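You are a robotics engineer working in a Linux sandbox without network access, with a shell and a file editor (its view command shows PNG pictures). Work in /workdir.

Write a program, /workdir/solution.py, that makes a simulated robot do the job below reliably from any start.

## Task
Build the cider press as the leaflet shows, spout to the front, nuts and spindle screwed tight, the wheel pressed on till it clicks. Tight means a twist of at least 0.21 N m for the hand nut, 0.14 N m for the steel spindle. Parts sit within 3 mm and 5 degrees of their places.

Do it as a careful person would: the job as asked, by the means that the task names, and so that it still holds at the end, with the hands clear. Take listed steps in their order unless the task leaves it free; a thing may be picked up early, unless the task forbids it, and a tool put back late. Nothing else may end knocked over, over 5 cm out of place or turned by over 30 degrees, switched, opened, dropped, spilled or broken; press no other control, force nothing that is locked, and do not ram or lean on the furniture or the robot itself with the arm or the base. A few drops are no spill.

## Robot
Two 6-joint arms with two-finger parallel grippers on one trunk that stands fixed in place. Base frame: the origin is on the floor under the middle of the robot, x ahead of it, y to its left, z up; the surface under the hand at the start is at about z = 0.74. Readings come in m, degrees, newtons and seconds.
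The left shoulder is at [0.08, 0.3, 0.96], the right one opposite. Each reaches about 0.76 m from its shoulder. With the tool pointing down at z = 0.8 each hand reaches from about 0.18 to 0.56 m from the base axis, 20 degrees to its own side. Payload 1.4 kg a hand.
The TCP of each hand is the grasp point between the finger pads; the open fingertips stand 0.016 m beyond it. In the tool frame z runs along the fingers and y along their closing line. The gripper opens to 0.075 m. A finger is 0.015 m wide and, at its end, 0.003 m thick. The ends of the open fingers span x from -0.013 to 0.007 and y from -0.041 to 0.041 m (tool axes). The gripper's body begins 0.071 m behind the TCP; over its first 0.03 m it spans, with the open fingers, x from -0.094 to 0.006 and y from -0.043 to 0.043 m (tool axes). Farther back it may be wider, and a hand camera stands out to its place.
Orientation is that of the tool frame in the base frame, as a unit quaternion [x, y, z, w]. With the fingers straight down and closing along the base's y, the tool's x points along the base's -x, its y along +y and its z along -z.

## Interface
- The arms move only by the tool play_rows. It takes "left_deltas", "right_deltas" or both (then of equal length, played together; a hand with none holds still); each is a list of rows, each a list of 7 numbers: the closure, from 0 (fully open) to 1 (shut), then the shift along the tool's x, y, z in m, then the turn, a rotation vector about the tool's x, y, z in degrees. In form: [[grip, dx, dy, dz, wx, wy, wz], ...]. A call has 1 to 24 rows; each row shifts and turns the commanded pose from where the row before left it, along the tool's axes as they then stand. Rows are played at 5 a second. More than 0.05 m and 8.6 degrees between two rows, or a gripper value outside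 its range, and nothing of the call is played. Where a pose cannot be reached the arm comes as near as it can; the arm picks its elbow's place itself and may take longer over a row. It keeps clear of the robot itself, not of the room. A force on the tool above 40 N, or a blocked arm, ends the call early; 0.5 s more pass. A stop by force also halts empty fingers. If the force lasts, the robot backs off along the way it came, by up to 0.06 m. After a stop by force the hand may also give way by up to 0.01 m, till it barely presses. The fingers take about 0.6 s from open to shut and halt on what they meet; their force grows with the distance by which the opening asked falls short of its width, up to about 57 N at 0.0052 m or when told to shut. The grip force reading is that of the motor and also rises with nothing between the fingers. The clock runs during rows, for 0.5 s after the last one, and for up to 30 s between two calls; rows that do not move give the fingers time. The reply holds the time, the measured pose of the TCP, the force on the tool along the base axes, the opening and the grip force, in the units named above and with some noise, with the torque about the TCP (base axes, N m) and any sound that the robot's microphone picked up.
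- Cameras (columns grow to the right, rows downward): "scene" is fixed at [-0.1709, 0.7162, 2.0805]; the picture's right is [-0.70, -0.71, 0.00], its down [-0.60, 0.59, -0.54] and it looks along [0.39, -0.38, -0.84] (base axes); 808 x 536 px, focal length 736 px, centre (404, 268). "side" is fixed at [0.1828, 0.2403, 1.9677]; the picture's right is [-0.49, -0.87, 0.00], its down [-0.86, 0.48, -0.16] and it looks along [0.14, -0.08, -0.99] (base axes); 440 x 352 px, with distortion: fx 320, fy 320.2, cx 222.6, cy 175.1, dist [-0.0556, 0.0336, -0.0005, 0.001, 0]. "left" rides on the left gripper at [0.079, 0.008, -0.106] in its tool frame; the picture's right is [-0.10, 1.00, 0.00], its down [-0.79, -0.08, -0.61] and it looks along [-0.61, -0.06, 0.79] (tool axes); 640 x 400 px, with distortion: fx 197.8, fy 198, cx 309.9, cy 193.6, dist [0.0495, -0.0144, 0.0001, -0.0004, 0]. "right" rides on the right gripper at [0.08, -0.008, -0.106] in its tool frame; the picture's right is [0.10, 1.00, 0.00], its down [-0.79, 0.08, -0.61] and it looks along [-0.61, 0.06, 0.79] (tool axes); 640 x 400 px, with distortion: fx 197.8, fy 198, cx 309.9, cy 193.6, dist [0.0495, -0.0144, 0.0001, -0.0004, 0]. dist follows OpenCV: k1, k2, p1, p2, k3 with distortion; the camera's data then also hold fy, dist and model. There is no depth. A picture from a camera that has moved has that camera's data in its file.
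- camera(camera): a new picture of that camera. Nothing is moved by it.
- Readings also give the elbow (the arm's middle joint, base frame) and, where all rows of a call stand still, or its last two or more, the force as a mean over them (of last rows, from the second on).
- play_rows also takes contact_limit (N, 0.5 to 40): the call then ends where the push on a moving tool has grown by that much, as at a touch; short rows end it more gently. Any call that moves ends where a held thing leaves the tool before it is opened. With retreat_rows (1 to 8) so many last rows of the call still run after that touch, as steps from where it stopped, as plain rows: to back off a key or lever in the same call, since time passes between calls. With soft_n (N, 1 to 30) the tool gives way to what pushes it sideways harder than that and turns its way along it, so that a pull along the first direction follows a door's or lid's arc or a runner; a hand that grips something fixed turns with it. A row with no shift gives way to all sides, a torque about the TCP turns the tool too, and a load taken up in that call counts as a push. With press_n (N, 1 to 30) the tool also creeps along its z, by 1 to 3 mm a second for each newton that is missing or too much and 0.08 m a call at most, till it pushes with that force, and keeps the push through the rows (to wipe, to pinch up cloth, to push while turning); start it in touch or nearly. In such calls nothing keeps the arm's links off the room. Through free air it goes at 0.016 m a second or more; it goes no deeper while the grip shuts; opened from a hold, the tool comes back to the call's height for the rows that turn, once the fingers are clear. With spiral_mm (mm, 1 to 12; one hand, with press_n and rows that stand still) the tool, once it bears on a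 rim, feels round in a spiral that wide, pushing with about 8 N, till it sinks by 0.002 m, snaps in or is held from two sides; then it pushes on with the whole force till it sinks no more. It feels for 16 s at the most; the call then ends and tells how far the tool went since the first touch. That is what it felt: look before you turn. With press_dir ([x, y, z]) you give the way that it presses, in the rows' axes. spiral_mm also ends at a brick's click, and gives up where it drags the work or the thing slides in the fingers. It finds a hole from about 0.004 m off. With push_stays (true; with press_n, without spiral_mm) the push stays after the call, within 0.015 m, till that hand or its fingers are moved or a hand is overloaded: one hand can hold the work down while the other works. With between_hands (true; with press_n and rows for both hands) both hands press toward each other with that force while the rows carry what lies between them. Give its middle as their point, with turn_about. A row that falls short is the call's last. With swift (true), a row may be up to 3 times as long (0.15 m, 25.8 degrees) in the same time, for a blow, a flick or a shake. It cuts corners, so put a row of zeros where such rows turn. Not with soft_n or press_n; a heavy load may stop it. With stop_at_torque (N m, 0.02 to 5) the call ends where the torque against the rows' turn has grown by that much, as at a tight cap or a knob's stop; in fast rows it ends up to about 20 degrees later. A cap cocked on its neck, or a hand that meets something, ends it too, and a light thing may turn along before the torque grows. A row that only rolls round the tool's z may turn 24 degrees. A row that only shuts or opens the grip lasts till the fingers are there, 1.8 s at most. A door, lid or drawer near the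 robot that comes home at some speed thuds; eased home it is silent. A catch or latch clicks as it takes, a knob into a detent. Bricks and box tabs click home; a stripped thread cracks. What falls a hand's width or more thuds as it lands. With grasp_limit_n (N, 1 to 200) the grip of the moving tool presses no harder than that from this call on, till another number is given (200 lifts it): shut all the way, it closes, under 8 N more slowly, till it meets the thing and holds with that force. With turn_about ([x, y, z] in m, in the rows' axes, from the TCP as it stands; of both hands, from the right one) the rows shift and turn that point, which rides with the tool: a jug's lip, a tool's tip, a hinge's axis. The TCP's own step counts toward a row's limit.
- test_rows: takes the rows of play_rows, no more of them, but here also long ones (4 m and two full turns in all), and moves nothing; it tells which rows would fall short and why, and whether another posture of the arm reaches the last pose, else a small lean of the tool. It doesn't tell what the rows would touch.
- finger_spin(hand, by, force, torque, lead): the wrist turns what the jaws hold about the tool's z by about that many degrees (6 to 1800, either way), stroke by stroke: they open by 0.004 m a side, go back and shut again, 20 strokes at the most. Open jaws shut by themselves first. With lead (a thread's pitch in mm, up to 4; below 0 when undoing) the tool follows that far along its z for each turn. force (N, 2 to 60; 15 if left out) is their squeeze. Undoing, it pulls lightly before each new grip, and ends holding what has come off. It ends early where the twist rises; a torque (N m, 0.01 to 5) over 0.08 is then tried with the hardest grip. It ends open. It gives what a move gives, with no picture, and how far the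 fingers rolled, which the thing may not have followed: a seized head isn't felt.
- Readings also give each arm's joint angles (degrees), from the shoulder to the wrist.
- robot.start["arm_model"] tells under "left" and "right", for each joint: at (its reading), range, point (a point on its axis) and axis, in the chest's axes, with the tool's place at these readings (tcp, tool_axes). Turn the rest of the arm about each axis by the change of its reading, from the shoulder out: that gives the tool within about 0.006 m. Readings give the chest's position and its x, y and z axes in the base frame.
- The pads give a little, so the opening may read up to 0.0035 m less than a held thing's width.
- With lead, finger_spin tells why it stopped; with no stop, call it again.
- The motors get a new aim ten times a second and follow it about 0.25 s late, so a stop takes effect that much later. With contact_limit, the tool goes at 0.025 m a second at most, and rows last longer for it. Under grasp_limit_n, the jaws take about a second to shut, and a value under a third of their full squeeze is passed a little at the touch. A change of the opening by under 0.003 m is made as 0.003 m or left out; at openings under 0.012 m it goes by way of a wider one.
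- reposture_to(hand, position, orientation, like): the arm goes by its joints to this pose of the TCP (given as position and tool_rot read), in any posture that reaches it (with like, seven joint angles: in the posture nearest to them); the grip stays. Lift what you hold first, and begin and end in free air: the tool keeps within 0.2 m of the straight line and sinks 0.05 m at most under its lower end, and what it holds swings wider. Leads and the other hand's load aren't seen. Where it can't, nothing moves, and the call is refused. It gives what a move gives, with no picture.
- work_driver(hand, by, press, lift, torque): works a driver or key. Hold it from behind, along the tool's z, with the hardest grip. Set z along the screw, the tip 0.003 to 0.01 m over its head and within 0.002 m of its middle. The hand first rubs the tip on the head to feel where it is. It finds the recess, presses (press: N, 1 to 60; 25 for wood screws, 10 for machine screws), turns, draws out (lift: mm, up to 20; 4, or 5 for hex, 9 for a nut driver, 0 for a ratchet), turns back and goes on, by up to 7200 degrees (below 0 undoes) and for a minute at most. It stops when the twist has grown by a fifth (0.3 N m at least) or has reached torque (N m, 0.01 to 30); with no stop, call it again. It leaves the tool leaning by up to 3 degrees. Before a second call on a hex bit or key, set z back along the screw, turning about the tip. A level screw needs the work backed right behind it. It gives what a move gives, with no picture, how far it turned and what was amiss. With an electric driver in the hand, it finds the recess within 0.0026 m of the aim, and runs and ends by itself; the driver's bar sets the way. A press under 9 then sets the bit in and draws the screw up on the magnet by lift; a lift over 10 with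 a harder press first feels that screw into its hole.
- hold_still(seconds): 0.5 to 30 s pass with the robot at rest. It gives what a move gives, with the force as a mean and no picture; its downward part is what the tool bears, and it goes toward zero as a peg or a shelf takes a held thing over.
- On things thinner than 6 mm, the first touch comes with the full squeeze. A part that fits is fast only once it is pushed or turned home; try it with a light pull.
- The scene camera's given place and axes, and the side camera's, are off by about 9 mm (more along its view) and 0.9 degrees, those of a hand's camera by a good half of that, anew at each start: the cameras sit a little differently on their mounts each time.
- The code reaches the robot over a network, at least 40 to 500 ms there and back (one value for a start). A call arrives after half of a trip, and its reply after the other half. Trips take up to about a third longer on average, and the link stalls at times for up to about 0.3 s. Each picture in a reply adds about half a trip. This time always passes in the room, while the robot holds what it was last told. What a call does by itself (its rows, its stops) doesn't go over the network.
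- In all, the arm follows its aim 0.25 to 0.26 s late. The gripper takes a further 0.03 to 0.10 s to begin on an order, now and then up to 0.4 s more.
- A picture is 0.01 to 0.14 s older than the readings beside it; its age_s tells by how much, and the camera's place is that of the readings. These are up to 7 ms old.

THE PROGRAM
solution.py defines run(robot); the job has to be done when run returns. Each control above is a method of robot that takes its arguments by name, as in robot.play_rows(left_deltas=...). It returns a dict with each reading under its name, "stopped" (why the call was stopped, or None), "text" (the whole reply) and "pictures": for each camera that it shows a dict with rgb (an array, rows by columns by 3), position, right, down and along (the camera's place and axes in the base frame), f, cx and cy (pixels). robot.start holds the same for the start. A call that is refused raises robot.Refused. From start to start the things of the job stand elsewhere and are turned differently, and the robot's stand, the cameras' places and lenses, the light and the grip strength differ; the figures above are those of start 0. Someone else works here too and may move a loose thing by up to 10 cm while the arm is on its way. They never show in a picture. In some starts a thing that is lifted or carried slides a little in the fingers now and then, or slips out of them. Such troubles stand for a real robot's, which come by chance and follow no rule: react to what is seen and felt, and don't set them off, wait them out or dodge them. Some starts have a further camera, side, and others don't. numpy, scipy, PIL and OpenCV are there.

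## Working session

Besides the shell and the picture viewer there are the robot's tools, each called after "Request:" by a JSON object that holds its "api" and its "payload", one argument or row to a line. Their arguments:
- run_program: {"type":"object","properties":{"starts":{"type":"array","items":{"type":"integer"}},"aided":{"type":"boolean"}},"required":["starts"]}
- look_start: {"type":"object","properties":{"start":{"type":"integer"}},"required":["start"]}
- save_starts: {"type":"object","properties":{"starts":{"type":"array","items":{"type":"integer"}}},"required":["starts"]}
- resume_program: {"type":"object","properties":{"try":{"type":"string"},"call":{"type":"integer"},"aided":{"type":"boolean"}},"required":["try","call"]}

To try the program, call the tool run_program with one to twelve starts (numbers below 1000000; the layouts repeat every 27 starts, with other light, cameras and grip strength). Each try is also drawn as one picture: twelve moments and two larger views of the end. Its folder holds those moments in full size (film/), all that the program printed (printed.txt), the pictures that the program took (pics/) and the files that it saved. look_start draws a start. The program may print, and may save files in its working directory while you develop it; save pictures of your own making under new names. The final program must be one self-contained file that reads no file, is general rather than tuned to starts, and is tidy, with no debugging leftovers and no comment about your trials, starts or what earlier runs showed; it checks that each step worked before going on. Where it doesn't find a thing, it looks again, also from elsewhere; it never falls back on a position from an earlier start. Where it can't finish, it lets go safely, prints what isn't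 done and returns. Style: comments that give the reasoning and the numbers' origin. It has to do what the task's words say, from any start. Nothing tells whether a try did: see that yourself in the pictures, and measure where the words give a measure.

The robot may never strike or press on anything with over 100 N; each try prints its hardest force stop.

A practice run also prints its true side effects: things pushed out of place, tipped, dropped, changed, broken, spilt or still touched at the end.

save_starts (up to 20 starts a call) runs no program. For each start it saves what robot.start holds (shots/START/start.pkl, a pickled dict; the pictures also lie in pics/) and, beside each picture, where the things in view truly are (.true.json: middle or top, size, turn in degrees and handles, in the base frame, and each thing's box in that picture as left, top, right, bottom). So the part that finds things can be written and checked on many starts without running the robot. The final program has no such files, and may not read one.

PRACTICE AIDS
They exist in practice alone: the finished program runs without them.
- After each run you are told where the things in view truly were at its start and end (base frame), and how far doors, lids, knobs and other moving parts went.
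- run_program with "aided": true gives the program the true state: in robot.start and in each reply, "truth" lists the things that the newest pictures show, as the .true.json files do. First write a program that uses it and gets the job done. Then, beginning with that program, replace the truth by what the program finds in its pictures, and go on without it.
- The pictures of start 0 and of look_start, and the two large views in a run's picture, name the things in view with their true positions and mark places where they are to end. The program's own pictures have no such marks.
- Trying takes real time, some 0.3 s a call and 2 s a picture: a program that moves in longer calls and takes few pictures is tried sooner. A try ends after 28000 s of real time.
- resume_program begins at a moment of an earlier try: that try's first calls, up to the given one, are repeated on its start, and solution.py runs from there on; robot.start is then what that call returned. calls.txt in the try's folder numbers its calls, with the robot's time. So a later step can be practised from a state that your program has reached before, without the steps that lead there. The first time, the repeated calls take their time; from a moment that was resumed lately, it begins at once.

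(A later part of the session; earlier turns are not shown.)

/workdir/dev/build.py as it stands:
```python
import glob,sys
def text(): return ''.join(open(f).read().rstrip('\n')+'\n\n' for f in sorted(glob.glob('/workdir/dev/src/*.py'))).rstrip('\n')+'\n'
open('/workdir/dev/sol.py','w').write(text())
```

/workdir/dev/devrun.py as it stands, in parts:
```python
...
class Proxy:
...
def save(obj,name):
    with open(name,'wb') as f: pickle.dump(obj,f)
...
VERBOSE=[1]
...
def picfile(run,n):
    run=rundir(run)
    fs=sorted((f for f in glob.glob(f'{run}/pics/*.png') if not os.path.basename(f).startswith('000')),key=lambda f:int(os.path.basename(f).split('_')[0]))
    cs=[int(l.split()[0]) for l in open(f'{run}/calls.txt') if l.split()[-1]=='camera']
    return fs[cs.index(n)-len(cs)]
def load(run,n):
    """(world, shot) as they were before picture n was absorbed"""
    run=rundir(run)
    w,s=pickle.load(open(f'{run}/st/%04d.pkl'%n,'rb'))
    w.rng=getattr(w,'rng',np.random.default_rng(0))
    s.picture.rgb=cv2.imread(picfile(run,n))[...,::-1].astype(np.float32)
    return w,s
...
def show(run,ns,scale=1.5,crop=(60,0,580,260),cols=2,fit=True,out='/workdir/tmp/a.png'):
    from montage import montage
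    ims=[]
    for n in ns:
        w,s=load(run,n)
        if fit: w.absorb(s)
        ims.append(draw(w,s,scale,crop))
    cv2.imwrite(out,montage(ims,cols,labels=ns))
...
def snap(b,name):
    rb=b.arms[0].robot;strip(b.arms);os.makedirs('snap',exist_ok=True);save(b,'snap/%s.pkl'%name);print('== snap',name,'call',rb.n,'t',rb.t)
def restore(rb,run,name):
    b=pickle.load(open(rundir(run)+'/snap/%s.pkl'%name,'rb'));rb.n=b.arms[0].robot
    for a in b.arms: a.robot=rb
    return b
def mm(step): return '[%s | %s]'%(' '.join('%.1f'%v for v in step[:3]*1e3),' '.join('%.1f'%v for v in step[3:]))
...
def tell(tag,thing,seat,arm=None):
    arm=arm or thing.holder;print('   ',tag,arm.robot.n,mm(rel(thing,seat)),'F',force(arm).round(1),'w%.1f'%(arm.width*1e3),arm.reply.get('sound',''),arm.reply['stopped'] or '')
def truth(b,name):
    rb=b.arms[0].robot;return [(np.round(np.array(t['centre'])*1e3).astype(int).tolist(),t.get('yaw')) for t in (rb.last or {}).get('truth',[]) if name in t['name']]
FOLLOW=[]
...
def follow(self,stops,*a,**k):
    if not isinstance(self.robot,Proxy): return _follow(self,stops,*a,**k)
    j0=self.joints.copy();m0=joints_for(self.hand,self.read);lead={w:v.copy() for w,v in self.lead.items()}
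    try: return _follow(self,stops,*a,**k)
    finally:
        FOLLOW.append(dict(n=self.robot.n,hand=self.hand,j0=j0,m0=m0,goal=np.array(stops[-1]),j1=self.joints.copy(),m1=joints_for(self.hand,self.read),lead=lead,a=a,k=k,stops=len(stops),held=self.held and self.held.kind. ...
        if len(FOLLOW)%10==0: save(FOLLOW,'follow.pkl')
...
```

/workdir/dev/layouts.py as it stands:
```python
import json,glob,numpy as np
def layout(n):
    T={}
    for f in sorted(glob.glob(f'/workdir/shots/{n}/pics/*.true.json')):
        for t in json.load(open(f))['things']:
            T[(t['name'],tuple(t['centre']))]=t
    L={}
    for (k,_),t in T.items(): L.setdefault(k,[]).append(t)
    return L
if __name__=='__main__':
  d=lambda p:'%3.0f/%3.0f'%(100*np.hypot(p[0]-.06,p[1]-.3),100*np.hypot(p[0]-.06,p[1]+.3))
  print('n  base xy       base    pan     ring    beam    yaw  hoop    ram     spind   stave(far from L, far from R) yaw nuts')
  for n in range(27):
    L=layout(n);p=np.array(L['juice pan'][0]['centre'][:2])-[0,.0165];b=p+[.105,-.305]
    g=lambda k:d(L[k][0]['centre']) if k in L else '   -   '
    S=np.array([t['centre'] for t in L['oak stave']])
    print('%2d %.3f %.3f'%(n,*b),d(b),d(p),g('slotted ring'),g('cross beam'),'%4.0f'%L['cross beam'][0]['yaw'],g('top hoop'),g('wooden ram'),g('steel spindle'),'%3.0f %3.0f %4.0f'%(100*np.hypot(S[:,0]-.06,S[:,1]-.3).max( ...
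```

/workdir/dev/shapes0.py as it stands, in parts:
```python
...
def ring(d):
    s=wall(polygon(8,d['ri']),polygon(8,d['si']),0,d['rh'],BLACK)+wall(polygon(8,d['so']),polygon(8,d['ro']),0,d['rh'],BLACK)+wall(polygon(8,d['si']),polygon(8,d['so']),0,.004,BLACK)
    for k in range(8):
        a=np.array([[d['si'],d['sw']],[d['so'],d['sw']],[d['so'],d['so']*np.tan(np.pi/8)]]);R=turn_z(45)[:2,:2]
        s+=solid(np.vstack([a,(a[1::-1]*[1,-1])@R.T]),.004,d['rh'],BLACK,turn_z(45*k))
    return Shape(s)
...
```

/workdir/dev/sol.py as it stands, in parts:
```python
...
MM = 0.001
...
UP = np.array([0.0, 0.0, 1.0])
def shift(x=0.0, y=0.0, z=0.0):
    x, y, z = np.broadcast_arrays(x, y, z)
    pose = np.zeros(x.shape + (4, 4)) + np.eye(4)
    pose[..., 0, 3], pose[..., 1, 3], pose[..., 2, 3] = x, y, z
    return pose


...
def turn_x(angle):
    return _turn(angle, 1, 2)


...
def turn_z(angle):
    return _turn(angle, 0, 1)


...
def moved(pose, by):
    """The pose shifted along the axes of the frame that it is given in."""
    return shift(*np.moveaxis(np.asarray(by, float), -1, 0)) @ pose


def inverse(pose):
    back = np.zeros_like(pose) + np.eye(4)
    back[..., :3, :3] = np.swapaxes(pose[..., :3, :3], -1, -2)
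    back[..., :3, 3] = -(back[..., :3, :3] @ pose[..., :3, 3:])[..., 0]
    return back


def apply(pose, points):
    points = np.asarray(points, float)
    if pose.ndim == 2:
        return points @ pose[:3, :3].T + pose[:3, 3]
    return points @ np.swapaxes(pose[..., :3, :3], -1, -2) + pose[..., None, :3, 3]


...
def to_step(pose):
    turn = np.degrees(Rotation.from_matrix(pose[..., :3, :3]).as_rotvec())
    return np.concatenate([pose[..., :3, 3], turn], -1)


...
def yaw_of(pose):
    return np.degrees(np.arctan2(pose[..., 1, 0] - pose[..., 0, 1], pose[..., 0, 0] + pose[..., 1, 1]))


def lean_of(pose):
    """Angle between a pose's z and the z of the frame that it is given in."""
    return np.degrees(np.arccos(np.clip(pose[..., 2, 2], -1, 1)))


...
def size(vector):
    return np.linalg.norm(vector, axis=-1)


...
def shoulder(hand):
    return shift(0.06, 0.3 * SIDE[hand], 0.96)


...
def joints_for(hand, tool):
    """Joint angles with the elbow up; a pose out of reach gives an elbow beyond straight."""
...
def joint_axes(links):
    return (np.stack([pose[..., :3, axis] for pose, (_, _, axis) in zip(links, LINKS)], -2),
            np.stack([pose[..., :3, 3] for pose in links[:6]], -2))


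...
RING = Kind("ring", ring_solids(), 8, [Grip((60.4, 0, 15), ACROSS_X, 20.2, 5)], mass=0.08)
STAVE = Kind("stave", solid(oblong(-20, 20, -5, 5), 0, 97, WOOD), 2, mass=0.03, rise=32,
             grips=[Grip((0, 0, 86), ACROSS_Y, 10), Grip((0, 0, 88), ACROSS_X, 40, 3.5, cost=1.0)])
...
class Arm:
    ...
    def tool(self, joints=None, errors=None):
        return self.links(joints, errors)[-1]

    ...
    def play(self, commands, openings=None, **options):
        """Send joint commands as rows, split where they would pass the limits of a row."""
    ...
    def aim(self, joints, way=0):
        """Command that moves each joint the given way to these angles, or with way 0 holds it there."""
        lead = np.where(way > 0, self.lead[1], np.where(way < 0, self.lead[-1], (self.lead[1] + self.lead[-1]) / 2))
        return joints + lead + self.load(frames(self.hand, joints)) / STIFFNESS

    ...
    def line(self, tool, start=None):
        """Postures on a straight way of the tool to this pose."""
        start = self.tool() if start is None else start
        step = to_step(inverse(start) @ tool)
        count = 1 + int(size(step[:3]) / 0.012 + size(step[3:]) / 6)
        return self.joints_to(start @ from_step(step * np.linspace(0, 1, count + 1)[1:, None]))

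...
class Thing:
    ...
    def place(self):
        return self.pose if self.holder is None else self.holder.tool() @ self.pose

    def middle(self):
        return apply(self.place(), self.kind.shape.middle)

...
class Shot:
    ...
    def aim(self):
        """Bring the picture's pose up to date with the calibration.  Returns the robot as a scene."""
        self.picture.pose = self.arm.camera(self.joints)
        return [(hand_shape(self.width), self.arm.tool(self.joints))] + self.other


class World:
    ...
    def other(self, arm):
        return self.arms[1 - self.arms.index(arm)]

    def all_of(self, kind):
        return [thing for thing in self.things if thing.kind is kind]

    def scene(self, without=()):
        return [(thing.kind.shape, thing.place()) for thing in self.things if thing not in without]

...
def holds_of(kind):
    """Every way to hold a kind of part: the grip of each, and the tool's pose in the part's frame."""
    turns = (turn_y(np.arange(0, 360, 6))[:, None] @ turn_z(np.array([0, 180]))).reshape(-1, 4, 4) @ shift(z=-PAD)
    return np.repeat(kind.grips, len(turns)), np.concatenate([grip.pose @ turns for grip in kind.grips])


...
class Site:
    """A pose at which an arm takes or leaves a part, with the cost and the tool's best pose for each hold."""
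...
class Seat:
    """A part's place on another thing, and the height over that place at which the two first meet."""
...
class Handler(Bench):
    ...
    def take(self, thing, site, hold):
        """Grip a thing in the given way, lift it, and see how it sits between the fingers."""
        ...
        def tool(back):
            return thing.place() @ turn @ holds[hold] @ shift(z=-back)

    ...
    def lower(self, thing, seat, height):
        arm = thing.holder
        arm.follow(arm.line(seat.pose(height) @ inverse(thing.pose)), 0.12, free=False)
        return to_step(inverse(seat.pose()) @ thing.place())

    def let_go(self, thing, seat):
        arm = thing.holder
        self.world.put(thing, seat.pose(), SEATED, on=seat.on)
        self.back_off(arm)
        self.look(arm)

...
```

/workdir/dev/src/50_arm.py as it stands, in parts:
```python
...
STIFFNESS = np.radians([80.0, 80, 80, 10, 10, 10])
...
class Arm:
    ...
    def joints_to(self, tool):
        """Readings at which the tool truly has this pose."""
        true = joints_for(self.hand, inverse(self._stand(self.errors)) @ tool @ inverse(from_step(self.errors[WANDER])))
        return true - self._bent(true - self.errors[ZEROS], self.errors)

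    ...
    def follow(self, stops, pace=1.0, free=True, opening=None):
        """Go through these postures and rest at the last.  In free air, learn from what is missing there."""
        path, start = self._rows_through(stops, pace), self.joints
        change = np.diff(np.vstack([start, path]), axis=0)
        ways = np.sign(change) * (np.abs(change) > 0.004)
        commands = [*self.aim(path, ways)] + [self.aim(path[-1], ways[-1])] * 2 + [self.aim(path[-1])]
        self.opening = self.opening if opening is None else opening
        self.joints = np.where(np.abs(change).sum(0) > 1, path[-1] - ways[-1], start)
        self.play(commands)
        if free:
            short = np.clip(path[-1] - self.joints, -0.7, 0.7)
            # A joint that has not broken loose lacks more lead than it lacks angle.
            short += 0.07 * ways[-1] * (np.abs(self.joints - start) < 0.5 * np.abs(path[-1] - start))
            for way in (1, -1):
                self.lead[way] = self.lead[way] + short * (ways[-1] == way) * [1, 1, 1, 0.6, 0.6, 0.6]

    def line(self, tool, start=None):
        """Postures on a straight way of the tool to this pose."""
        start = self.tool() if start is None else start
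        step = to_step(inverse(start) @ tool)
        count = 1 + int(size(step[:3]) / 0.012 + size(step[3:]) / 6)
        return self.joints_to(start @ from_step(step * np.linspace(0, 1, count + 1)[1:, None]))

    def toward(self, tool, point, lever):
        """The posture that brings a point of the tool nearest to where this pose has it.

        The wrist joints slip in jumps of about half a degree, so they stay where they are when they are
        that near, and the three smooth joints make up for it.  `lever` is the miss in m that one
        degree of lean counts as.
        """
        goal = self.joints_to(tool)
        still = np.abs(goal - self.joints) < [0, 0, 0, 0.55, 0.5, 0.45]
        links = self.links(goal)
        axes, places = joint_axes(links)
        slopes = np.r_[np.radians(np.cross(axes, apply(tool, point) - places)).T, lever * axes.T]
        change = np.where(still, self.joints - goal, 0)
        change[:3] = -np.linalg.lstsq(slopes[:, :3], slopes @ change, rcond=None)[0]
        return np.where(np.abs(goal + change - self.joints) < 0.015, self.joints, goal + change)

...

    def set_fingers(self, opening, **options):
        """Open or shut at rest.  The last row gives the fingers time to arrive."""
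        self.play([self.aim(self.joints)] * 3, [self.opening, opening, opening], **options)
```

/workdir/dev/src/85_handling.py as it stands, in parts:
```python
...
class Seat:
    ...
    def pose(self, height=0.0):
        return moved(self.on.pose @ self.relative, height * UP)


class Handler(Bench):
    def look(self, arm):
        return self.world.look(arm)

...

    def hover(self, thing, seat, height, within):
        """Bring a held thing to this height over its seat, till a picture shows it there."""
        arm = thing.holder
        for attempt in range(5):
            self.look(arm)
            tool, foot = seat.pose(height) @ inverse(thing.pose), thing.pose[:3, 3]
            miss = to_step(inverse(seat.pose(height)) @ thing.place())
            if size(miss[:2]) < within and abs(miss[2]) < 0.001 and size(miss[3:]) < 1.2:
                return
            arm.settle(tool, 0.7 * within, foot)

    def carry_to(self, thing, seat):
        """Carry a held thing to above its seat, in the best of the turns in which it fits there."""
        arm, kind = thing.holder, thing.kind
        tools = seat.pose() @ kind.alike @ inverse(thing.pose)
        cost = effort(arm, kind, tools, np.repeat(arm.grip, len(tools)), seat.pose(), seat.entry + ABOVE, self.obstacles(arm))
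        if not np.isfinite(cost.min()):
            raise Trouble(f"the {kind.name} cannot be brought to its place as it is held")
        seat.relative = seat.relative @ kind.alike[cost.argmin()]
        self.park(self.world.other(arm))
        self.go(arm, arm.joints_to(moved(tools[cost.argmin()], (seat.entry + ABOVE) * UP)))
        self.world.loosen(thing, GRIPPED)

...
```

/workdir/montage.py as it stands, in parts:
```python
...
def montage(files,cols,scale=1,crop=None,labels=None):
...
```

Request:
{"api": "resume_program", "payload": {
  "try": "014_start0",
  "call": 94,
  "aided": true
}}

```text
start 0: the program ran to its end; ended at 242 s after 43 calls; force stops 0; side effects: cp pan is still touched; picture: runs/016_start0/film.png
truly, at the start (base frame, m): juice pan middle [0.39, 0.422, 0.752], turned -180.0 degrees; slotted ring middle [0.616, 0.355, 0.75], turned 120.0 degrees; oak stave middle [0.299, -0.105, 0.798], turned -90.0 degrees; oak stave middle [0.299, -0.159, 0.798], turned -90.0 degrees; oak stave middle [0.299, -0.213, 0.798], turned -90.0 degrees; oak stave middle [0.299, -0.267, 0.798], turned -90.0 degrees; oak stave middle [0.349, -0.105, 0.798], turned -90.0 degrees; oak stave middle [0.349, -0.159, 0.798], turned -90.0 degrees; oak stave middle [0.349, -0.213, 0.798], turned -90.0 degrees; oak stave middle [0.349, -0.267, 0.798], turned -90.0 degrees; top hoop middle [0.537, -0.157, 0.749], turned 26.0 degrees; wooden ram middle [0.461, -0.354, 0.798], turned 89.0 degrees; cross beam middle [0.311, 0.08, 0.751], turned -94.0 degrees; hand nut middle [0.329, 0.549, 0.749], turned -113.0 degrees; hand nut middle [0.392, 0.281, 0.749], turned -89.0 degrees; steel spindle middle [0.298, -0.366, 0.751], turned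 -77.0 degrees
truly, at the end (base frame, m): juice pan middle [0.475, 0.099, 0.8], turned -91.0 degrees; slotted ring middle [0.616, 0.355, 0.75], turned 120.0 degrees; oak stave middle [0.299, -0.105, 0.798], turned -90.0 degrees; oak stave middle [0.299, -0.159, 0.798], turned -90.0 degrees; oak stave middle [0.299, -0.213, 0.798], turned -90.0 degrees; oak stave middle [0.299, -0.267, 0.798], turned -90.0 degrees; oak stave middle [0.349, -0.105, 0.798], turned -90.0 degrees; oak stave middle [0.349, -0.159, 0.798], turned -90.0 degrees; oak stave middle [0.349, -0.213, 0.798], turned -90.0 degrees; oak stave middle [0.349, -0.267, 0.798], turned -90.0 degrees; top hoop middle [0.537, -0.157, 0.749], turned 26.0 degrees; wooden ram middle [0.461, -0.354, 0.798], turned 89.0 degrees; cross beam middle [0.311, 0.08, 0.751], turned -94.0 degrees; hand nut middle [0.329, 0.549, 0.749], turned -113.0 degrees; hand nut middle [0.392, 0.278, 0.749], turned -89.0 degrees; steel spindle middle [0.298, -0.366, 0.751], turned -77.0 degrees
step.5 J1 [0.51 0.64 0.48 0.6  0.45 0.41 0.59] sd 0.080 J3 [-0.11 -0.18 -0.19 -0.15 -0.04 -0.44 -0.41] sd 0.139 others [0.13 0.15 0.11 0.11]
ramp.5 J1 [0.67 0.48 0.38 0.37 0.41 0.39 0.42] sd 0.097 J3 [-0.38 -0.    0.09 -0.05  0.11  0.07  0.  ] sd 0.154 others [0.1  0.18 0.07 0.13]
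step1 J1 [0.71 0.56 0.72 0.68 0.68 0.53 0.83] sd 0.093 J3 [ 0.14 -0.47 -0.17 -0.2   0.23 -0.54  0.05] sd 0.273 others [0.09 0.2  0.15 0.13]
ramp1 J1 [0.56 0.5  0.45 0.64 0.28 0.44 0.49] sd 0.102 J3 [ 0.1   0.25  0.02  0.2   0.56  0.28 -0.06] sd 0.189 others [0.15 0.2  0.14 0.07]
ramp.5- J1 [-0.2  -0.16 -0.24 -0.2  -0.17 -0.14 -0.16] sd 0.030 J3 [0.35 0.49 0.21 0.34 0.59 0.54 0.46] sd 0.123 others [0.12 0.2  0.08 0.12]
step.5- J1 [-0.27 -0.34 -0.26 -0.28 -0.3  -0.29 -0.16] sd 0.051 J3 [0.59 0.48 0.66 0.46 0.46 0.36 0.53] sd 0.090 others [0.1  0.19 0.16 0.14]
```

```bash
cd /workdir; cat > solution.py <<'E'
import sys; sys.path.insert(0,'/workdir/dev')
from devrun import *
def run(robot):
    rb=Proxy(robot);b=restore(rb,'014_start0','pan_hover');arm=b.arms[0];rng=np.random.default_rng(1)
    T=moved(arm.tool(),UP*.03);arm.follow(arm.line(T),.3);q0=arm.joints.copy();c0=arm.aim(q0)
    m=np.array([1,0,1,0,0,0.]);print(q0,arm.lead)
    def go(offs):
        arm.play([c0+m*o*np.array([.6,0,1,0,0,0]) for o in offs]);return (joints_for(arm.hand,arm.read)-q0)
    for name,prof in (('ramp',[-1.6,-1.6,.5,.9,1.2,1.3,1.3,0]),('slow',[-1.6,-1.6,.5,.65,.8,.95,1.1,1.2,1.3,1.3,1.3,0]),('degauss',[1.5,-1.4,1.3,-1.2,1.1,-1.0,.9,-.8,0]),('degauss2',[1.5,1.5,-1.35,-1.35,1.2,1.2,-1.05,-1.05,.9,.9,-.75,-.75,0])):
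        for d in (0,.15,.3):
            out=np.array([go(np.array(prof)+d) for k in range(4)])
            print(name,d,'J1',out[:,0]-.6*d,'J3',out[:,2]-d,'J2',out[:,1],'J4',out[:,3])
E
```

```text
(no output)
```

Request:
{"api": "resume_program", "payload": {
  "try": "014_start0",
  "call": 94,
  "aided": true
}}

```text
start 0: the program ran to its end; ended at 295 s after 49 calls; force stops 0; side effects: cp pan is still touched; picture: runs/017_start0/film.png
truly, at the start (base frame, m): juice pan middle [0.39, 0.422, 0.752], turned -180.0 degrees; slotted ring middle [0.616, 0.355, 0.75], turned 120.0 degrees; oak stave middle [0.299, -0.105, 0.798], turned -90.0 degrees; oak stave middle [0.299, -0.159, 0.798], turned -90.0 degrees; oak stave middle [0.299, -0.213, 0.798], turned -90.0 degrees; oak stave middle [0.299, -0.267, 0.798], turned -90.0 degrees; oak stave middle [0.349, -0.105, 0.798], turned -90.0 degrees; oak stave middle [0.349, -0.159, 0.798], turned -90.0 degrees; oak stave middle [0.349, -0.213, 0.798], turned -90.0 degrees; oak stave middle [0.349, -0.267, 0.798], turned -90.0 degrees; top hoop middle [0.537, -0.157, 0.749], turned 26.0 degrees; wooden ram middle [0.461, -0.354, 0.798], turned 89.0 degrees; cross beam middle [0.311, 0.08, 0.751], turned -94.0 degrees; hand nut middle [0.329, 0.549, 0.749], turned -113.0 degrees; hand nut middle [0.392, 0.281, 0.749], turned -89.0 degrees; steel spindle middle [0.298, -0.366, 0.751], turned -77.0 degrees
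truly, at the end (base frame, m): juice pan middle [0.478, 0.107, 0.812], turned -90.0 degrees; slotted ring middle [0.616, 0.355, 0.75], turned 120.0 degrees; oak stave middle [0.299, -0.105, 0.798], turned -90.0 degrees; oak stave middle [0.299, -0.159, 0.798], turned -90.0 degrees; oak stave middle [0.299, -0.213, 0.798], turned -90.0 degrees; oak stave middle [0.299, -0.267, 0.798], turned -90.0 degrees; oak stave middle [0.349, -0.105, 0.798], turned -90.0 degrees; oak stave middle [0.349, -0.159, 0.798], turned -90.0 degrees; oak stave middle [0.349, -0.213, 0.798], turned -90.0 degrees; oak stave middle [0.349, -0.267, 0.798], turned -90.0 degrees; top hoop middle [0.537, -0.157, 0.749], turned 26.0 degrees; wooden ram middle [0.461, -0.354, 0.798], turned 89.0 degrees; cross beam middle [0.311, 0.08, 0.751], turned -94.0 degrees; hand nut middle [0.329, 0.549, 0.749], turned -113.0 degrees; hand nut middle [0.392, 0.278, 0.749], turned -89.0 degrees; steel spindle middle [0.298, -0.366, 0.751], turned -77.0 degrees
[-21.91  31.    99.87  47.33 -11.2  -84.17] {1: array([1.08, 1.01, 0.02, 0.32, 1.19, 0.82]), -1: array([-0.97, -2.1 , -1.54, -1.66, -1.07, -1.08])}
ramp 0 J1 [0.17 0.12 0.2  0.22] J3 [0.27 0.35 0.39 0.13] J2 [ 0.08 -0.01  0.01 -0.02] J4 [ 0.11 -0.02  0.08  0.1 ]
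ramp 0.15 J1 [0.19 0.27 0.2  0.15] J3 [ 0.33  0.1  -0.02  0.45] J2 [-0.06 -0.04 -0.03  0.  ] J4 [0.04 0.06 0.12 0.17]
ramp 0.3 J1 [0.27 0.15 0.19 0.22] J3 [0.19 0.63 0.03 0.5 ] J2 [-0.07 -0.1  -0.07 -0.13] J4 [0.09 0.04 0.08 0.11]
slow 0 J1 [0.27 0.32 0.29 0.35] J3 [0.44 0.5  0.64 0.85] J2 [-0.13 -0.11 -0.13 -0.2 ] J4 [-0.01  0.06  0.01 -0.04]
slow 0.15 J1 [0.33 0.41 0.36 0.32] J3 [0.63 0.25 0.49 0.64] J2 [-0.12 -0.06 -0.13 -0.19] J4 [0.11 0.16 0.09 0.01]
slow 0.3 J1 [0.32 0.37 0.34 0.46] J3 [0.73 0.77 0.68 0.55] J2 [-0.17 -0.19 -0.18 -0.18] J4 [0.05 0.03 0.05 0.07]
degauss 0 J1 [0.58 0.51 0.51 0.49] J3 [0.82 0.78 0.54 0.44] J2 [-0.22 -0.25 -0.24 -0.21] J4 [0.06 0.07 0.04 0.11]
degauss 0.15 J1 [0.58 0.5  0.51 0.51] J3 [0.34 0.28 0.13 0.2 ] J2 [-0.27 -0.25 -0.17 -0.23] J4 [0.01 0.05 0.23 0.11]
degauss 0.3 J1 [0.42 0.41 0.46 0.46] J3 [0.12 0.1  0.08 0.07] J2 [-0.28 -0.28 -0.27 -0.28] J4 [0.02 0.05 0.05 0.07]
degauss2 0 J1 [0.27 0.35 0.33 0.32] J3 [ 0.08  0.19 -0.05 -0.09] J2 [-0.27 -0.34 -0.32 -0.24] J4 [ 0.07  0.02 -0.02  0.11]
degauss2 0.15 J1 [0.4  0.47 0.43 0.55] J3 [-0.42 -0.09 -0.16  0.14] J2 [-0.27 -0.32 -0.38 -0.3 ] J4 [ 0.15  0.02 -0.18  0.02]
degauss2 0.3 J1 [0.49 0.59 0.53 0.43] J3 [-0.12  0.01 -0.35 -0.18] J2 [-0.39 -0.35 -0.27 -0.33] J4 [-0.21 -0.14 -0.01 -0.11]
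```

```bash
cd /workdir; cat dev/t13.py dev/ideal.py; cat runs/014_start0/solution.py; python - <<'E'
import json
d=json.load(open('/workdir/shots/0/pics/000_scene.true.json')) if __import__('os').path.exists('/workdir/shots/0/pics/000_scene.true.json') else None
print(str(d)[:1500])
E
```

```text
from ideal import *
S=lambda x,y,z:shift(x*MM,y*MM,z*MM)
for n in map(int,sys.argv[1:]):
    b=ideal(n);w=b.world;B=b.base.pose;out=[];t0=time.time()
    w.all_of(PAN)[0].pose=B@S(0,0,19.8);w.all_of(RING)[0].pose=B@S(0,0,22.6)
    out.append('ring %.1f'%min(Site(a,RING,B@S(0,0,22.6),.03,b.obstacles(a,w.all_of(RING))).cost.min() for a in b.arms))
    slots=[B@turn_z(45*k)@S(60,0,26.6)@turn_z(90) for k in range(8)]
    left=w.all_of(STAVE)
    worst=[min(Site(a,STAVE,slots[k],.03,b.obstacles(a)+[(STAVE.shape,slots[j]) for j in range(8) if j!=k]).cost.min() for a in b.arms) for k in range(8)]
    for k in np.argsort(-np.minimum(worst,99),kind='stable'):
        opts=[]
        for a in b.arms:
            gv=Site(a,STAVE,slots[k],.03,b.obstacles(a))
            for st in left:
                tk=Site(a,STAVE,st.pose,.03,b.obstacles(a,[st]),np.isfinite(gv.cost));c=tk.cost+gv.cost
                opts.append((c.min()-5*size(st.middle()-shoulder(w.other(a).hand)[:3,3]),c.min(),a.hand[0],c.argmin(),st))
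        _,c,h,hold,st=min(opts,key=lambda o:o[0]);T=st.pose@holds_of(STAVE)[1][hold]
        out.append('%d%s%s%.0f:%.1f'%(k,h,'tw'[hold//120],lean_of(T@turn_x(180)),c));left.remove(st);st.pose=slots[k]
    print(n,'%.2f,%.1f'%tuple(B[:2,3]),' '.join(out),'worst',np.round(worst,1),'%.0fs'%(time.time()-t0),flush=True)
"""Ideal worlds from the truth of the 27 layouts, for planner tests."""
from devrun import *
from layouts import layout
class Dummy:
    def __init__(s,n): s.start=pickle.load(open(f'/workdir/shots/{n}/start.pkl','rb'))
def ideal(n,cls=None):
    L=layout(n);b=(cls or Bench)(Dummy(n));w=b.world
    p=np.array(L['juice pan'][0]['centre'][:2])-[0,.0165];B=p+[.105,-.305]
    b.base.pose=shift(*B,TABLE_Z);b.add(PAN,shift(*p,TABLE_Z)@turn_z(-90))
    at=lambda t,dy=0:shift(*t['centre'][:2],TABLE_Z)@turn_z(t['yaw']+dy)
    S=L['oak stave'];c=np.mean([t['centre'][:2] for t in S],0);b.add(FULL_RACK,shift(*c,TABLE_Z)@turn_z(S[0]['yaw']))
    for k,nm in((BEAM,'cross beam'),(HOOP,'top hoop'),(RING,'slotted ring'),(RAM,'wooden ram'),(NUT,'hand nut')):
        for t in L.get(nm,[]): b.add(k,at(t))
    for t in L.get('steel spindle',[]):
        q=turn_z(t['yaw'])@SPINDLE.rests[0];b.add(SPINDLE,moved(q,np.r_[t['centre'][:2],TABLE_Z]-apply(q,SPINDLE.shape.middle)*[1,1,0]))
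    b.add(WHEEL,shift(B[0]-.06,B[1]+.514,TABLE_Z))
    for a in b.arms: a.floor=TABLE_Z;a.joints=np.array([52*SIDE[a.hand],-8,85,55,0,0.])
    return b
import sys; sys.path.insert(0,'/workdir/dev')
from devrun import *
def S(x,y,z): return shift(x*MM,y*MM,z*MM)
def place(b,th,seat,name):
    b.fetch(th,seat);arm=th.holder
    print('held',arm.hand,'w',arm.width,mm(to_step(th.pose)),'tilt %.0f'%lean_of(arm.tool()@turn_x(180)),'F',force(arm),mm(rel(th,Seat(b.base,np.eye(4),0))))
    b.carry_to(th,seat);tell('carried',th,seat)
    b.hover(th,seat,seat.entry+.003,.0005);tell('hover',th,seat);snap(b,name+'_hover')
    for h in (seat.entry-.002,0,-.003,-.006):
        b.lower(th,seat,h);tell('low %.0f'%(h*1e3),th,seat)
    b.look(arm);tell('look',th,seat);b.let_go(th,seat);tell('gone',th,seat,arm);print(truth(b,name[:4]));snap(b,name)
def run(robot):
    t=time.time();rb=Proxy(robot);b=restore(rb,'013_start0','survey');b.world.rng=b.rng
    try:
        VERBOSE[0]=1;w=b.world
        pan,ring=w.all_of(PAN)[0],w.all_of(RING)[0]
        place(b,pan,Seat(b.base,S(0,0,19.8),7),'pan')
        place(b,ring,Seat(pan,S(0,0,2.8),5),'ring')
    except Exception: traceback.print_exc(file=sys.stdout)
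    print('time',time.time()-t,'wait',rb.wait,'robot',rb.t)
{'time_s': 0.0, 'things': [{'name': 'juice pan', 'centre': [0.39, 0.422, 0.752], 'size': [0.19, 0.223, 0.024], 'yaw': -180.0, 'tilt': 0, 'foot_top_z': [0.74, 0.764], 'box': [257, 323, 360, 417]}, {'name': 'slotted ring', 'centre': [0.616, 0.355, 0.75], 'size': [0.141, 0.141, 0.02], 'yaw': 120.0, 'tilt': 0, 'foot_top_z': [0.74, 0.76], 'box': [222, 252, 295, 317]}, {'name': 'oak stave', 'centre': [0.299, -0.105, 0.798], 'size': [0.04, 0.01, 0.1], 'yaw': -90.0, 'tilt': 0, 'foot_top_z': [0.748, 0.848], 'box': [507, 214, 528, 248]}, {'name': 'oak stave', 'centre': [0.299, -0.159, 0.798], 'size': [0.04, 0.01, 0.1], 'yaw': -90.0, 'tilt': 0, 'foot_top_z': [0.748, 0.848], 'box': [524, 199, 544, 233]}, {'name': 'oak stave', 'centre': [0.299, -0.213, 0.798], 'size': [0.04, 0.01, 0.1], 'yaw': -90.0, 'tilt': 0, 'foot_top_z': [0.748, 0.848], 'box': [540, 185, 560, 219]}, {'name': 'oak stave', 'centre': [0.299, -0.267, 0.798], 'size': [0.04, 0.01, 0.1], 'yaw': -90.0, 'tilt': 0, 'foot_top_z': [0.748, 0.848], 'box': [555, 172, 575, 206]}, {'name': 'oak stave', 'centre': [0.349, -0.105, 0.798], 'size': [0.04, 0.01, 0.1], 'yaw': -90.0, 'tilt': 0, 'foot_top_z': [0.748, 0.848], 'box': [490, 200, 509, 234]}, {'name': 'oak stave', 'centre': [0.349, -0.159, 0.798], 'size': [0.04, 0.01, 0.1], 'yaw': -90.0, 'tilt': 0, 'foot_top_z': [0.748, 0.848], 'box': [507, 186, 526, 220]}, {'name': 'oak stave', 'centre': [0.349, -0.213, 0.798], 'size': [0.04, 0.01, 0.1], 'yaw': -90.0, 'tilt': 0, 'foot_top_z': [0.7
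```

```bash
cd /workdir; python - <<'E'
import re
p='dev/src/50_arm.py';s=open(p).read()
a=s.index("        if free:\n            short");b=s.index("    def line(")
s=s[:a]+'''        if free:
            short = 0.45 * np.clip(path[-1] - self.joints, -0.7, 0.7)
            # A joint that has not broken loose lacks more lead than it lacks angle.
            short += 0.06 * ways[-1] * (np.abs(self.joints - start) < 0.4 * np.abs(path[-1] - start))
            for way in (1, -1):
                self.lead[way] = self.lead[way] + short * (ways[-1] == way)

'''+s[b:]
a=s.index("    def toward(");b=s.index("    def set_fingers(")
s=s[:a]+'''    def slopes(self, point, joints=None):
        """How a degree of each joint shifts a point of the tool."""
        links = self.links(joints)
        axes, places = joint_axes(links)
        return np.radians(np.cross(axes, apply(links[-1], point) - places)).T

    def raised(self, tool, point, height):
        """The tool's pose once the shoulder alone has lifted a point of it by this height."""
        joints = self.joints_to(tool)
        return self.tool(joints + height / self.slopes(point, joints)[2, 1] * (np.arange(6) == 1))

    def toward(self, tool, point, within, slack):
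        """The posture that brings a point of the tool near enough to where this pose has it.

        Any joint that moves stops up to a quarter of a degree off, so as few as can be are moved.  The
        wrist stays where it is when it is near, and the large joints make up for it.  The shoulder stays
        if it would change the height by less than `slack`.
        """
        goal = self.joints_to(tool)
        slopes = self.slopes(point, goal)
        change = np.where(np.abs(goal - self.joints) < [0, 0, 0, 0.7, 0.6, 0.5], self.joints - goal, 0)
        change[:3] = -np.linalg.solve(slopes[:, :3], slopes @ change)
        wanted = goal + change - self.joints
        # What a turn of the elbow does across the shoulder's arc; along it the shoulder makes up for it.
        along = slopes[:, 1] @ slopes[:, 2] / size(slopes[:, 1]) ** 2
        if abs(wanted[2]) * size(slopes[:, 2] - along * slopes[:, 1]) < within:
            wanted[1:3] = wanted[1] + along * wanted[2], 0
        wanted[:2] *= np.abs(wanted[:2]) * size(slopes.T[:2]) > (within, slack)
        return self.joints + wanted

    def settle(self, tool, within, point=(0, 0, 0), slack=None, tries=8):
        """Correct in free air till a point of the tool is near enough.  Returns whether the arm had to move."""
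        for done in range(tries):
            goal = self.toward(tool, point, within * (1 + 0.1 * done), (slack or within) * (1 + 0.1 * done))
            if (goal == self.joints).all():
                return done > 0
            self.follow([goal])
        return True

    def push(self, point, forces, shake=0.0, toward=None):
        """Press with a point of the tool by these forces, one for each row, and come to rest at the last.

        Without them the soft wrist would give way at 1 or 2 N.  `shake` is the share of their friction by which
        the joints are rocked, so that they yield to what guides the part.
        """
        joints = self.joints if toward is None else toward
        turns = np.degrees(np.asarray(forces) @ self.slopes(point, joints)) / STIFFNESS
        rock = shake * (self.lead[1] - self.lead[-1]) / 2 * (-1.0) ** np.arange(len(turns))[:, None]
        rock[-1] = 0
        self.play(self.aim(joints) + turns + rock)

'''+s[b:]
open(p,'w').write(s)
p='dev/src/85_handling.py';s=open(p).read()
a=s.index("    def hover(");b=s.index("    def carry_to(")
s=s[:a]+'''    def hover(self, thing, seat, within):
        """Bring a held thing to where the shoulder alone will lower it into its seat, till a picture shows it there."""
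        arm = thing.holder
        for attempt in range(6):
            self.look(arm)
            foot = thing.pose[:3, 3]
            tool = arm.raised(seat.pose(seat.entry) @ inverse(thing.pose), foot, 0.005)
            if not arm.settle(tool, within * (1 + 0.15 * attempt), foot, 0.0022):
                return

    def dip(self, thing, seat, height):
        arm = thing.holder
        arm.follow([arm.joints_to(arm.raised(arm.tool(), thing.pose[:3, 3], seat.pose(height)[2, 3] - thing.place()[2, 3]))],
                   0.15, free=False)

'''+s[b:]
open(p,'w').write(s)
E
grep -n "STIFFNESS" dev/src/*.py
```

```text
dev/src/50_arm.py:6:STIFFNESS = np.radians([80.0, 80, 80, 10, 10, 10])
dev/src/50_arm.py:115:        return joints + lead + self.load(frames(self.hand, joints)) / STIFFNESS
dev/src/50_arm.py:198:        turns = np.degrees(np.asarray(forces) @ self.slopes(point, joints)) / STIFFNESS
```

```bash
cd /workdir; (cd dev; python build.py); cat > dev/exp.py <<'E'
from devrun import *
def S(x,y,z): return shift(x*MM,y*MM,z*MM)
def pick_stave(b,seat):
    w=b.world;opts=[]
    for a in b.arms:
        gv=Site(a,STAVE,seat.pose(.008),.02,w.scene())
        for st in w.all_of(STAVE):
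            if st.seated: continue
            tk=Site(a,STAVE,st.pose,.032,w.scene([st]),np.isfinite(gv.cost));c=tk.cost+gv.cost
            opts.append((c.min()-5*size(st.middle()-shoulder(w.other(a).hand)[:3,3]),c.min(),tk,c.argmin(),st))
    _,c,tk,hold,st=min(opts,key=lambda o:o[0]);print('stave plan',tk.arm.hand,'cost %.1f'%c,'tw'[hold//120],'tilt %.0f'%lean_of(st.pose@holds_of(STAVE)[1][hold]@turn_x(180)))
    b.take(st,tk,hold);print('   held',mm(to_step(st.pose)),'w',tk.arm.width);return st
def main(robot,run,name,f):
    t=time.time();rb=Proxy(robot);b=restore(rb,run,name);b.world.rng=b.rng
    try: f(b)
    except Exception: traceback.print_exc(file=sys.stdout)
    save(FOLLOW,'follow.pkl');print('time %.0f wait %.0f robot %.0f calls %d'%(time.time()-t,rb.wait,rb.t,rb.n))
E
cat > solution.py <<'E'
import sys; sys.path.insert(0,'/workdir/dev')
from exp import *
def f(b):
    w=b.world;ring=w.all_of(RING)[0];y0=round(yaw_of(ring.pose)/45)*45
    for k in (0,3):
        seat=Seat(ring,turn_z(45*k-y0)@S(60,0,4)@turn_z(90),15.8)
        st=pick_stave(b,seat);arm=st.holder
        b.carry_to(st,seat);tell('carried',st,seat)
        b.hover(st,seat,.0004);tell('hover',st,seat);snap(b,'hover%d'%k)
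        b.dip(st,seat,seat.entry-.003);tell('dip',st,seat)
        b.lower(st,seat,.008);tell('low8',st,seat);b.look(arm);tell('look',st,seat)
        if k==3:
            for h in (.003,-.002,-.005): b.lower(st,seat,h);tell('low',st,seat)
            b.look(arm);tell('look',st,seat)
        b.let_go(st,seat);st.seated=True;tell('gone',st,seat,arm);print(truth(b,'stave'));snap(b,'stave%d'%k)
def run(robot): main(robot,'014_start0','ring',f)
E
```

```text
(no output)
```

Request:
{"api": "resume_program", "payload": {
  "try": "014_start0",
  "call": 150,
  "aided": true
}}

```text
start 0: the program ran to its end; ended at 375 s after 88 calls; force stops 0; side effects: none; picture: runs/018_start0/film.png
truly, at the start (base frame, m): juice pan middle [0.39, 0.422, 0.752], turned -180.0 degrees; slotted ring middle [0.616, 0.355, 0.75], turned 120.0 degrees; oak stave middle [0.299, -0.105, 0.798], turned -90.0 degrees; oak stave middle [0.299, -0.159, 0.798], turned -90.0 degrees; oak stave middle [0.299, -0.213, 0.798], turned -90.0 degrees; oak stave middle [0.299, -0.267, 0.798], turned -90.0 degrees; oak stave middle [0.349, -0.105, 0.798], turned -90.0 degrees; oak stave middle [0.349, -0.159, 0.798], turned -90.0 degrees; oak stave middle [0.349, -0.213, 0.798], turned -90.0 degrees; oak stave middle [0.349, -0.267, 0.798], turned -90.0 degrees; top hoop middle [0.537, -0.157, 0.749], turned 26.0 degrees; wooden ram middle [0.461, -0.354, 0.798], turned 89.0 degrees; cross beam middle [0.311, 0.08, 0.751], turned -94.0 degrees; hand nut middle [0.329, 0.549, 0.749], turned -113.0 degrees; hand nut middle [0.392, 0.281, 0.749], turned -89.0 degrees; steel spindle middle [0.298, -0.366, 0.751], turned -77.0 degrees
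truly, at the end (base frame, m): juice pan middle [0.48, 0.099, 0.774], turned -90.0 degrees; slotted ring middle [0.496, 0.099, 0.776], turned 90.0 degrees; oak stave middle [0.299, -0.105, 0.798], turned -90.0 degrees; oak stave middle [0.299, -0.159, 0.798], turned -90.0 degrees; oak stave middle [0.299, -0.213, 0.798], turned -90.0 degrees; oak stave middle [0.299, -0.267, 0.798], turned -90.0 degrees; oak stave middle [0.556, 0.098, 0.82], turned -90.0 degrees; oak stave middle [0.349, -0.159, 0.798], turned -90.0 degrees; oak stave middle [0.426, 0.112, 0.806], turned -128.0 degrees; oak stave middle [0.349, -0.267, 0.798], turned -90.0 degrees; top hoop middle [0.537, -0.157, 0.749], turned 26.0 degrees; wooden ram middle [0.461, -0.354, 0.798], turned 89.0 degrees; cross beam middle [0.311, 0.08, 0.751], turned -94.0 degrees; hand nut middle [0.329, 0.549, 0.749], turned -113.0 degrees; hand nut middle [0.392, 0.278, 0.749], turned -89.0 degrees; steel spindle middle [0.298, -0.366, 0.751], turned -77.0 degrees
F [-1.9  0.2 -1.6] w9.0  
== snap hover0 call 183 t 290.2
    dip 184 [0.4 0.4 14.0 | 0.4 -0.1 -0.1] F [ 1.5  0.  -0.7] w9.0  
    low8 185 [-0.2 -1.0 11.1 | -0.3 -0.0 -0.1] F [ 3.5 -0.1 -0.3] w9.0  
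  #186 l cam 0.6mm 0.17° (0.2s) bas95/94 sta*99/107
    look 186 [-0.1 -1.0 10.7 | -0.2 -0.2 0.0] F [ 3.5 -0.1 -0.3] w9.0  
  #189 l cam 1.0mm 0.06° (0.2s) bas95/113
    gone 189 [0.3 -0.2 0.1 | 0.0 -0.0 0.0] F [ 0.8  1.2 -0.5] w24.0  
[([299, -105, 798], -90.0), ([299, -159, 798], -90.0), ([299, -213, 798], -90.0), ([299, -267, 798], -90.0), ([556, 98, 820], -90.0), ([349, -159, 798], -90.0), ([349, -213, 798], -90.0), ([349, -267, 798], -90.0)]
== snap stave0 call 189 t 298.1
stave plan right cost 1.2 t tilt 42
  #194 r cam 5.3mm 0.49° (0.2s) bas88/154
  #198 r cam 0.8mm 0.23° (0.2s) bas90/148
  #200 r cam 0.4mm 0.09° (0.2s) bas89/139
  #203 r cam 0.5mm 0.22° (0.2s) bas89/170 sta*83/18
   held [60.3 -0.8 73.0 | -0.5 -137.2 -0.3] w 0.009
    carried 205 [-1.7 -0.6 30.7 | 0.0 0.2 0.3] F [-0.4  0.4 -0.3] w9.0  
  #206 r cam 4.6mm 0.21° (0.1s) bas93/90 sta*81/118
  #215 r cam 3.3mm 0.35° (0.2s) bas70/97 sta*86/122 sta2/114
  #219 r cam 0.9mm 0.29° (0.2s) bas94/93 sta*85/121
  #223 r cam 0.5mm 0.07° (0.1s) bas41/94 sta*78/120 sta22/113 rin30/94 whe44/88 nut11/43 pan16/77
  #225 r cam 1.0mm 0.16° (0.1s) bas93/94 sta*85/121
  #228 r cam 0.1mm 0.03° (0.2s) bas96/92 sta*86/119
    hover 228 [1.9 1.3 22.2 | 0.7 -0.4 -0.2] F [-0.4 -0.6 -0.5] w9.0  
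== snap hover3 call 228 t 358.2
    dip 229 [0.8 0.1 15.4 | 0.3 0.0 -0.2] F [-1.  -1.1 -1.4] w9.0  
    low8 230 [4.2 3.0 14.5 | 0.7 -0.7 0.0] F [-0.7 -0.7  2. ] w9.0  
  #231 r cam 2.5mm 0.31° (0.2s) bas97/91 sta*87/119
    look 231 [2.1 5.3 15.3 | 0.8 -0.8 0.3] F [-0.7 -0.7  2. ] w9.0  
    low 232 [6.4 8.7 15.4 | 1.7 -1.4 -0.0] F [-1.6 -1.3  2.1] w9.0  
    low 233 [7.2 8.3 15.4 | 1.6 -1.7 0.2] F [-0.3 -1.3  2.9] w9.0  
    low 234 [8.9 10.4 15.1 | 2.2 -1.8 0.2] F [-0.5 -0.9  3. ] w9.0  
  #235 r cam 1.4mm 0.31° (0.2s) bas96/87 sta*85/120
    look 235 [10.5 9.7 15.5 | 2.5 -1.9 -0.0] F [-0.5 -0.9  3. ] w9.0  
  #238 r cam 2.7mm 0.46° (0.1s) bas93/90 sta38/110
    gone 238 [-0.0 0.0 0.0 | 0.0 0.0 -0.0] F [ 0.2 -0.3 -0.8] w24.0  
[([299, -105, 798], -90.0), ([299, -159, 798], -90.0), ([299, -213, 798], -90.0), ([299, -267, 798], -90.0), ([556, 98, 820], -90.0), ([349, -159, 798], -90.0), ([426, 112, 806], -128.0), ([349, -267, 798], -90.0)]
== snap stave3 call 238 t 374.3
time 138 wait 132 robot 374 calls 238
```

```bash
cd /workdir; head -24 runs/018_start0/printed.txt; cd dev; cat > sh.py <<'E'
from devrun import *
VERBOSE[0]=0
import argparse
p=argparse.ArgumentParser();p.add_argument('run');p.add_argument('ns',type=int,nargs='+');p.add_argument('-s',type=float,default=1.5);p.add_argument('-c',type=int,nargs=4,default=(60,0,580,260));p.add_argument('-n',type=int,default=2);p.add_argument('--raw',action='store_true');p.add_argument('--nofit',action='store_true')
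a=p.parse_args()
if a.raw:
    from montage import montage
    ims=[cv2.resize(cv2.imread(picfile(a.run,n))[a.c[1]:a.c[3],a.c[0]:a.c[2]],None,fx=a.s,fy=a.s,interpolation=cv2.INTER_CUBIC) for n in a.ns]
    cv2.imwrite('/workdir/tmp/a.png',montage(ims,a.n,labels=a.ns))
else: show(a.run,a.ns,a.s,a.c,a.n,not a.nofit)
E
python sh.py 018 182 228 231 238 -s 3 -c 180 20 440 230 2>&1 | tail -3; grep camera ../runs/018_start0/calls.txt | tail -22 | awk '{printf "%s ",$1}'
```

```text
stave plan left cost 1.6 t tilt 48
  #152 l cam 3.5mm 0.43° (0.2s) bas13/30
  #154 l cam 0.6mm 0.30° (0.2s) bas100/12
  #156 l cam 0.3mm 0.03° (0.1s) 
  #159 l cam 2.3mm 0.36° (0.2s) sta*77/129
   held [62.4 -0.3 65.9 | -164.6 0.2 72.7] w 0.009
    carried 161 [0.1 1.8 27.1 | 0.4 0.1 0.2] F [-0.8  0.6  0.4] w9.0  
  #162 l cam 1.3mm 0.25° (0.2s) bas85/117 sta*97/115 rin40/98
  #165 l cam 1.5mm 0.48° (0.2s) bas85/97 sta*96/117 rin26/118
  #169 l cam 0.5mm 0.05° (0.2s) bas88/104 sta*99/117 rin36/106
  #173 l cam 1.5mm 0.41° (0.2s) bas91/104 sta*99/118
  #178 l cam 0.9mm 0.35° (0.2s) bas91/99 sta*94/118 rin29/126
  #182 l cam 0.8mm 0.32° (0.2s) bas90/107 sta*99/116
    hover 183 [1.7 0.1 19.5 | 0.4 -0.6 -0.1] F [-1.9  0.2 -1.6] w9.0  
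== snap hover0 call 183 t 290.2
    dip 184 [0.4 0.4 14.0 | 0.4 -0.1 -0.1] F [ 1.5  0.  -0.7] w9.0  
    low8 185 [-0.2 -1.0 11.1 | -0.3 -0.0 -0.1] F [ 3.5 -0.1 -0.3] w9.0  
  #186 l cam 0.6mm 0.17° (0.2s) bas95/94 sta*99/107
    look 186 [-0.1 -1.0 10.7 | -0.2 -0.2 0.0] F [ 3.5 -0.1 -0.3] w9.0  
  #189 l cam 1.0mm 0.06° (0.2s) bas95/113
    gone 189 [0.3 -0.2 0.1 | 0.0 -0.0 0.0] F [ 0.8  1.2 -0.5] w24.0  
[([299, -105, 798], -90.0), ([299, -159, 798], -90.0), ([299, -213, 798], -90.0), ([299, -267, 798], -90.0), ([556, 98, 820], -90.0), ([349, -159, 798], -90.0), ([349, -213, 798], -90.0), ([349, -267, 798], -90.0)]
== snap stave0 call 189 t 298.1
stave plan right cost 1.2 t tilt 42
159 162 165 169 173 178 182 186 189 194 198 200 203 206 215 219 223 225 228 231 235 238 
```

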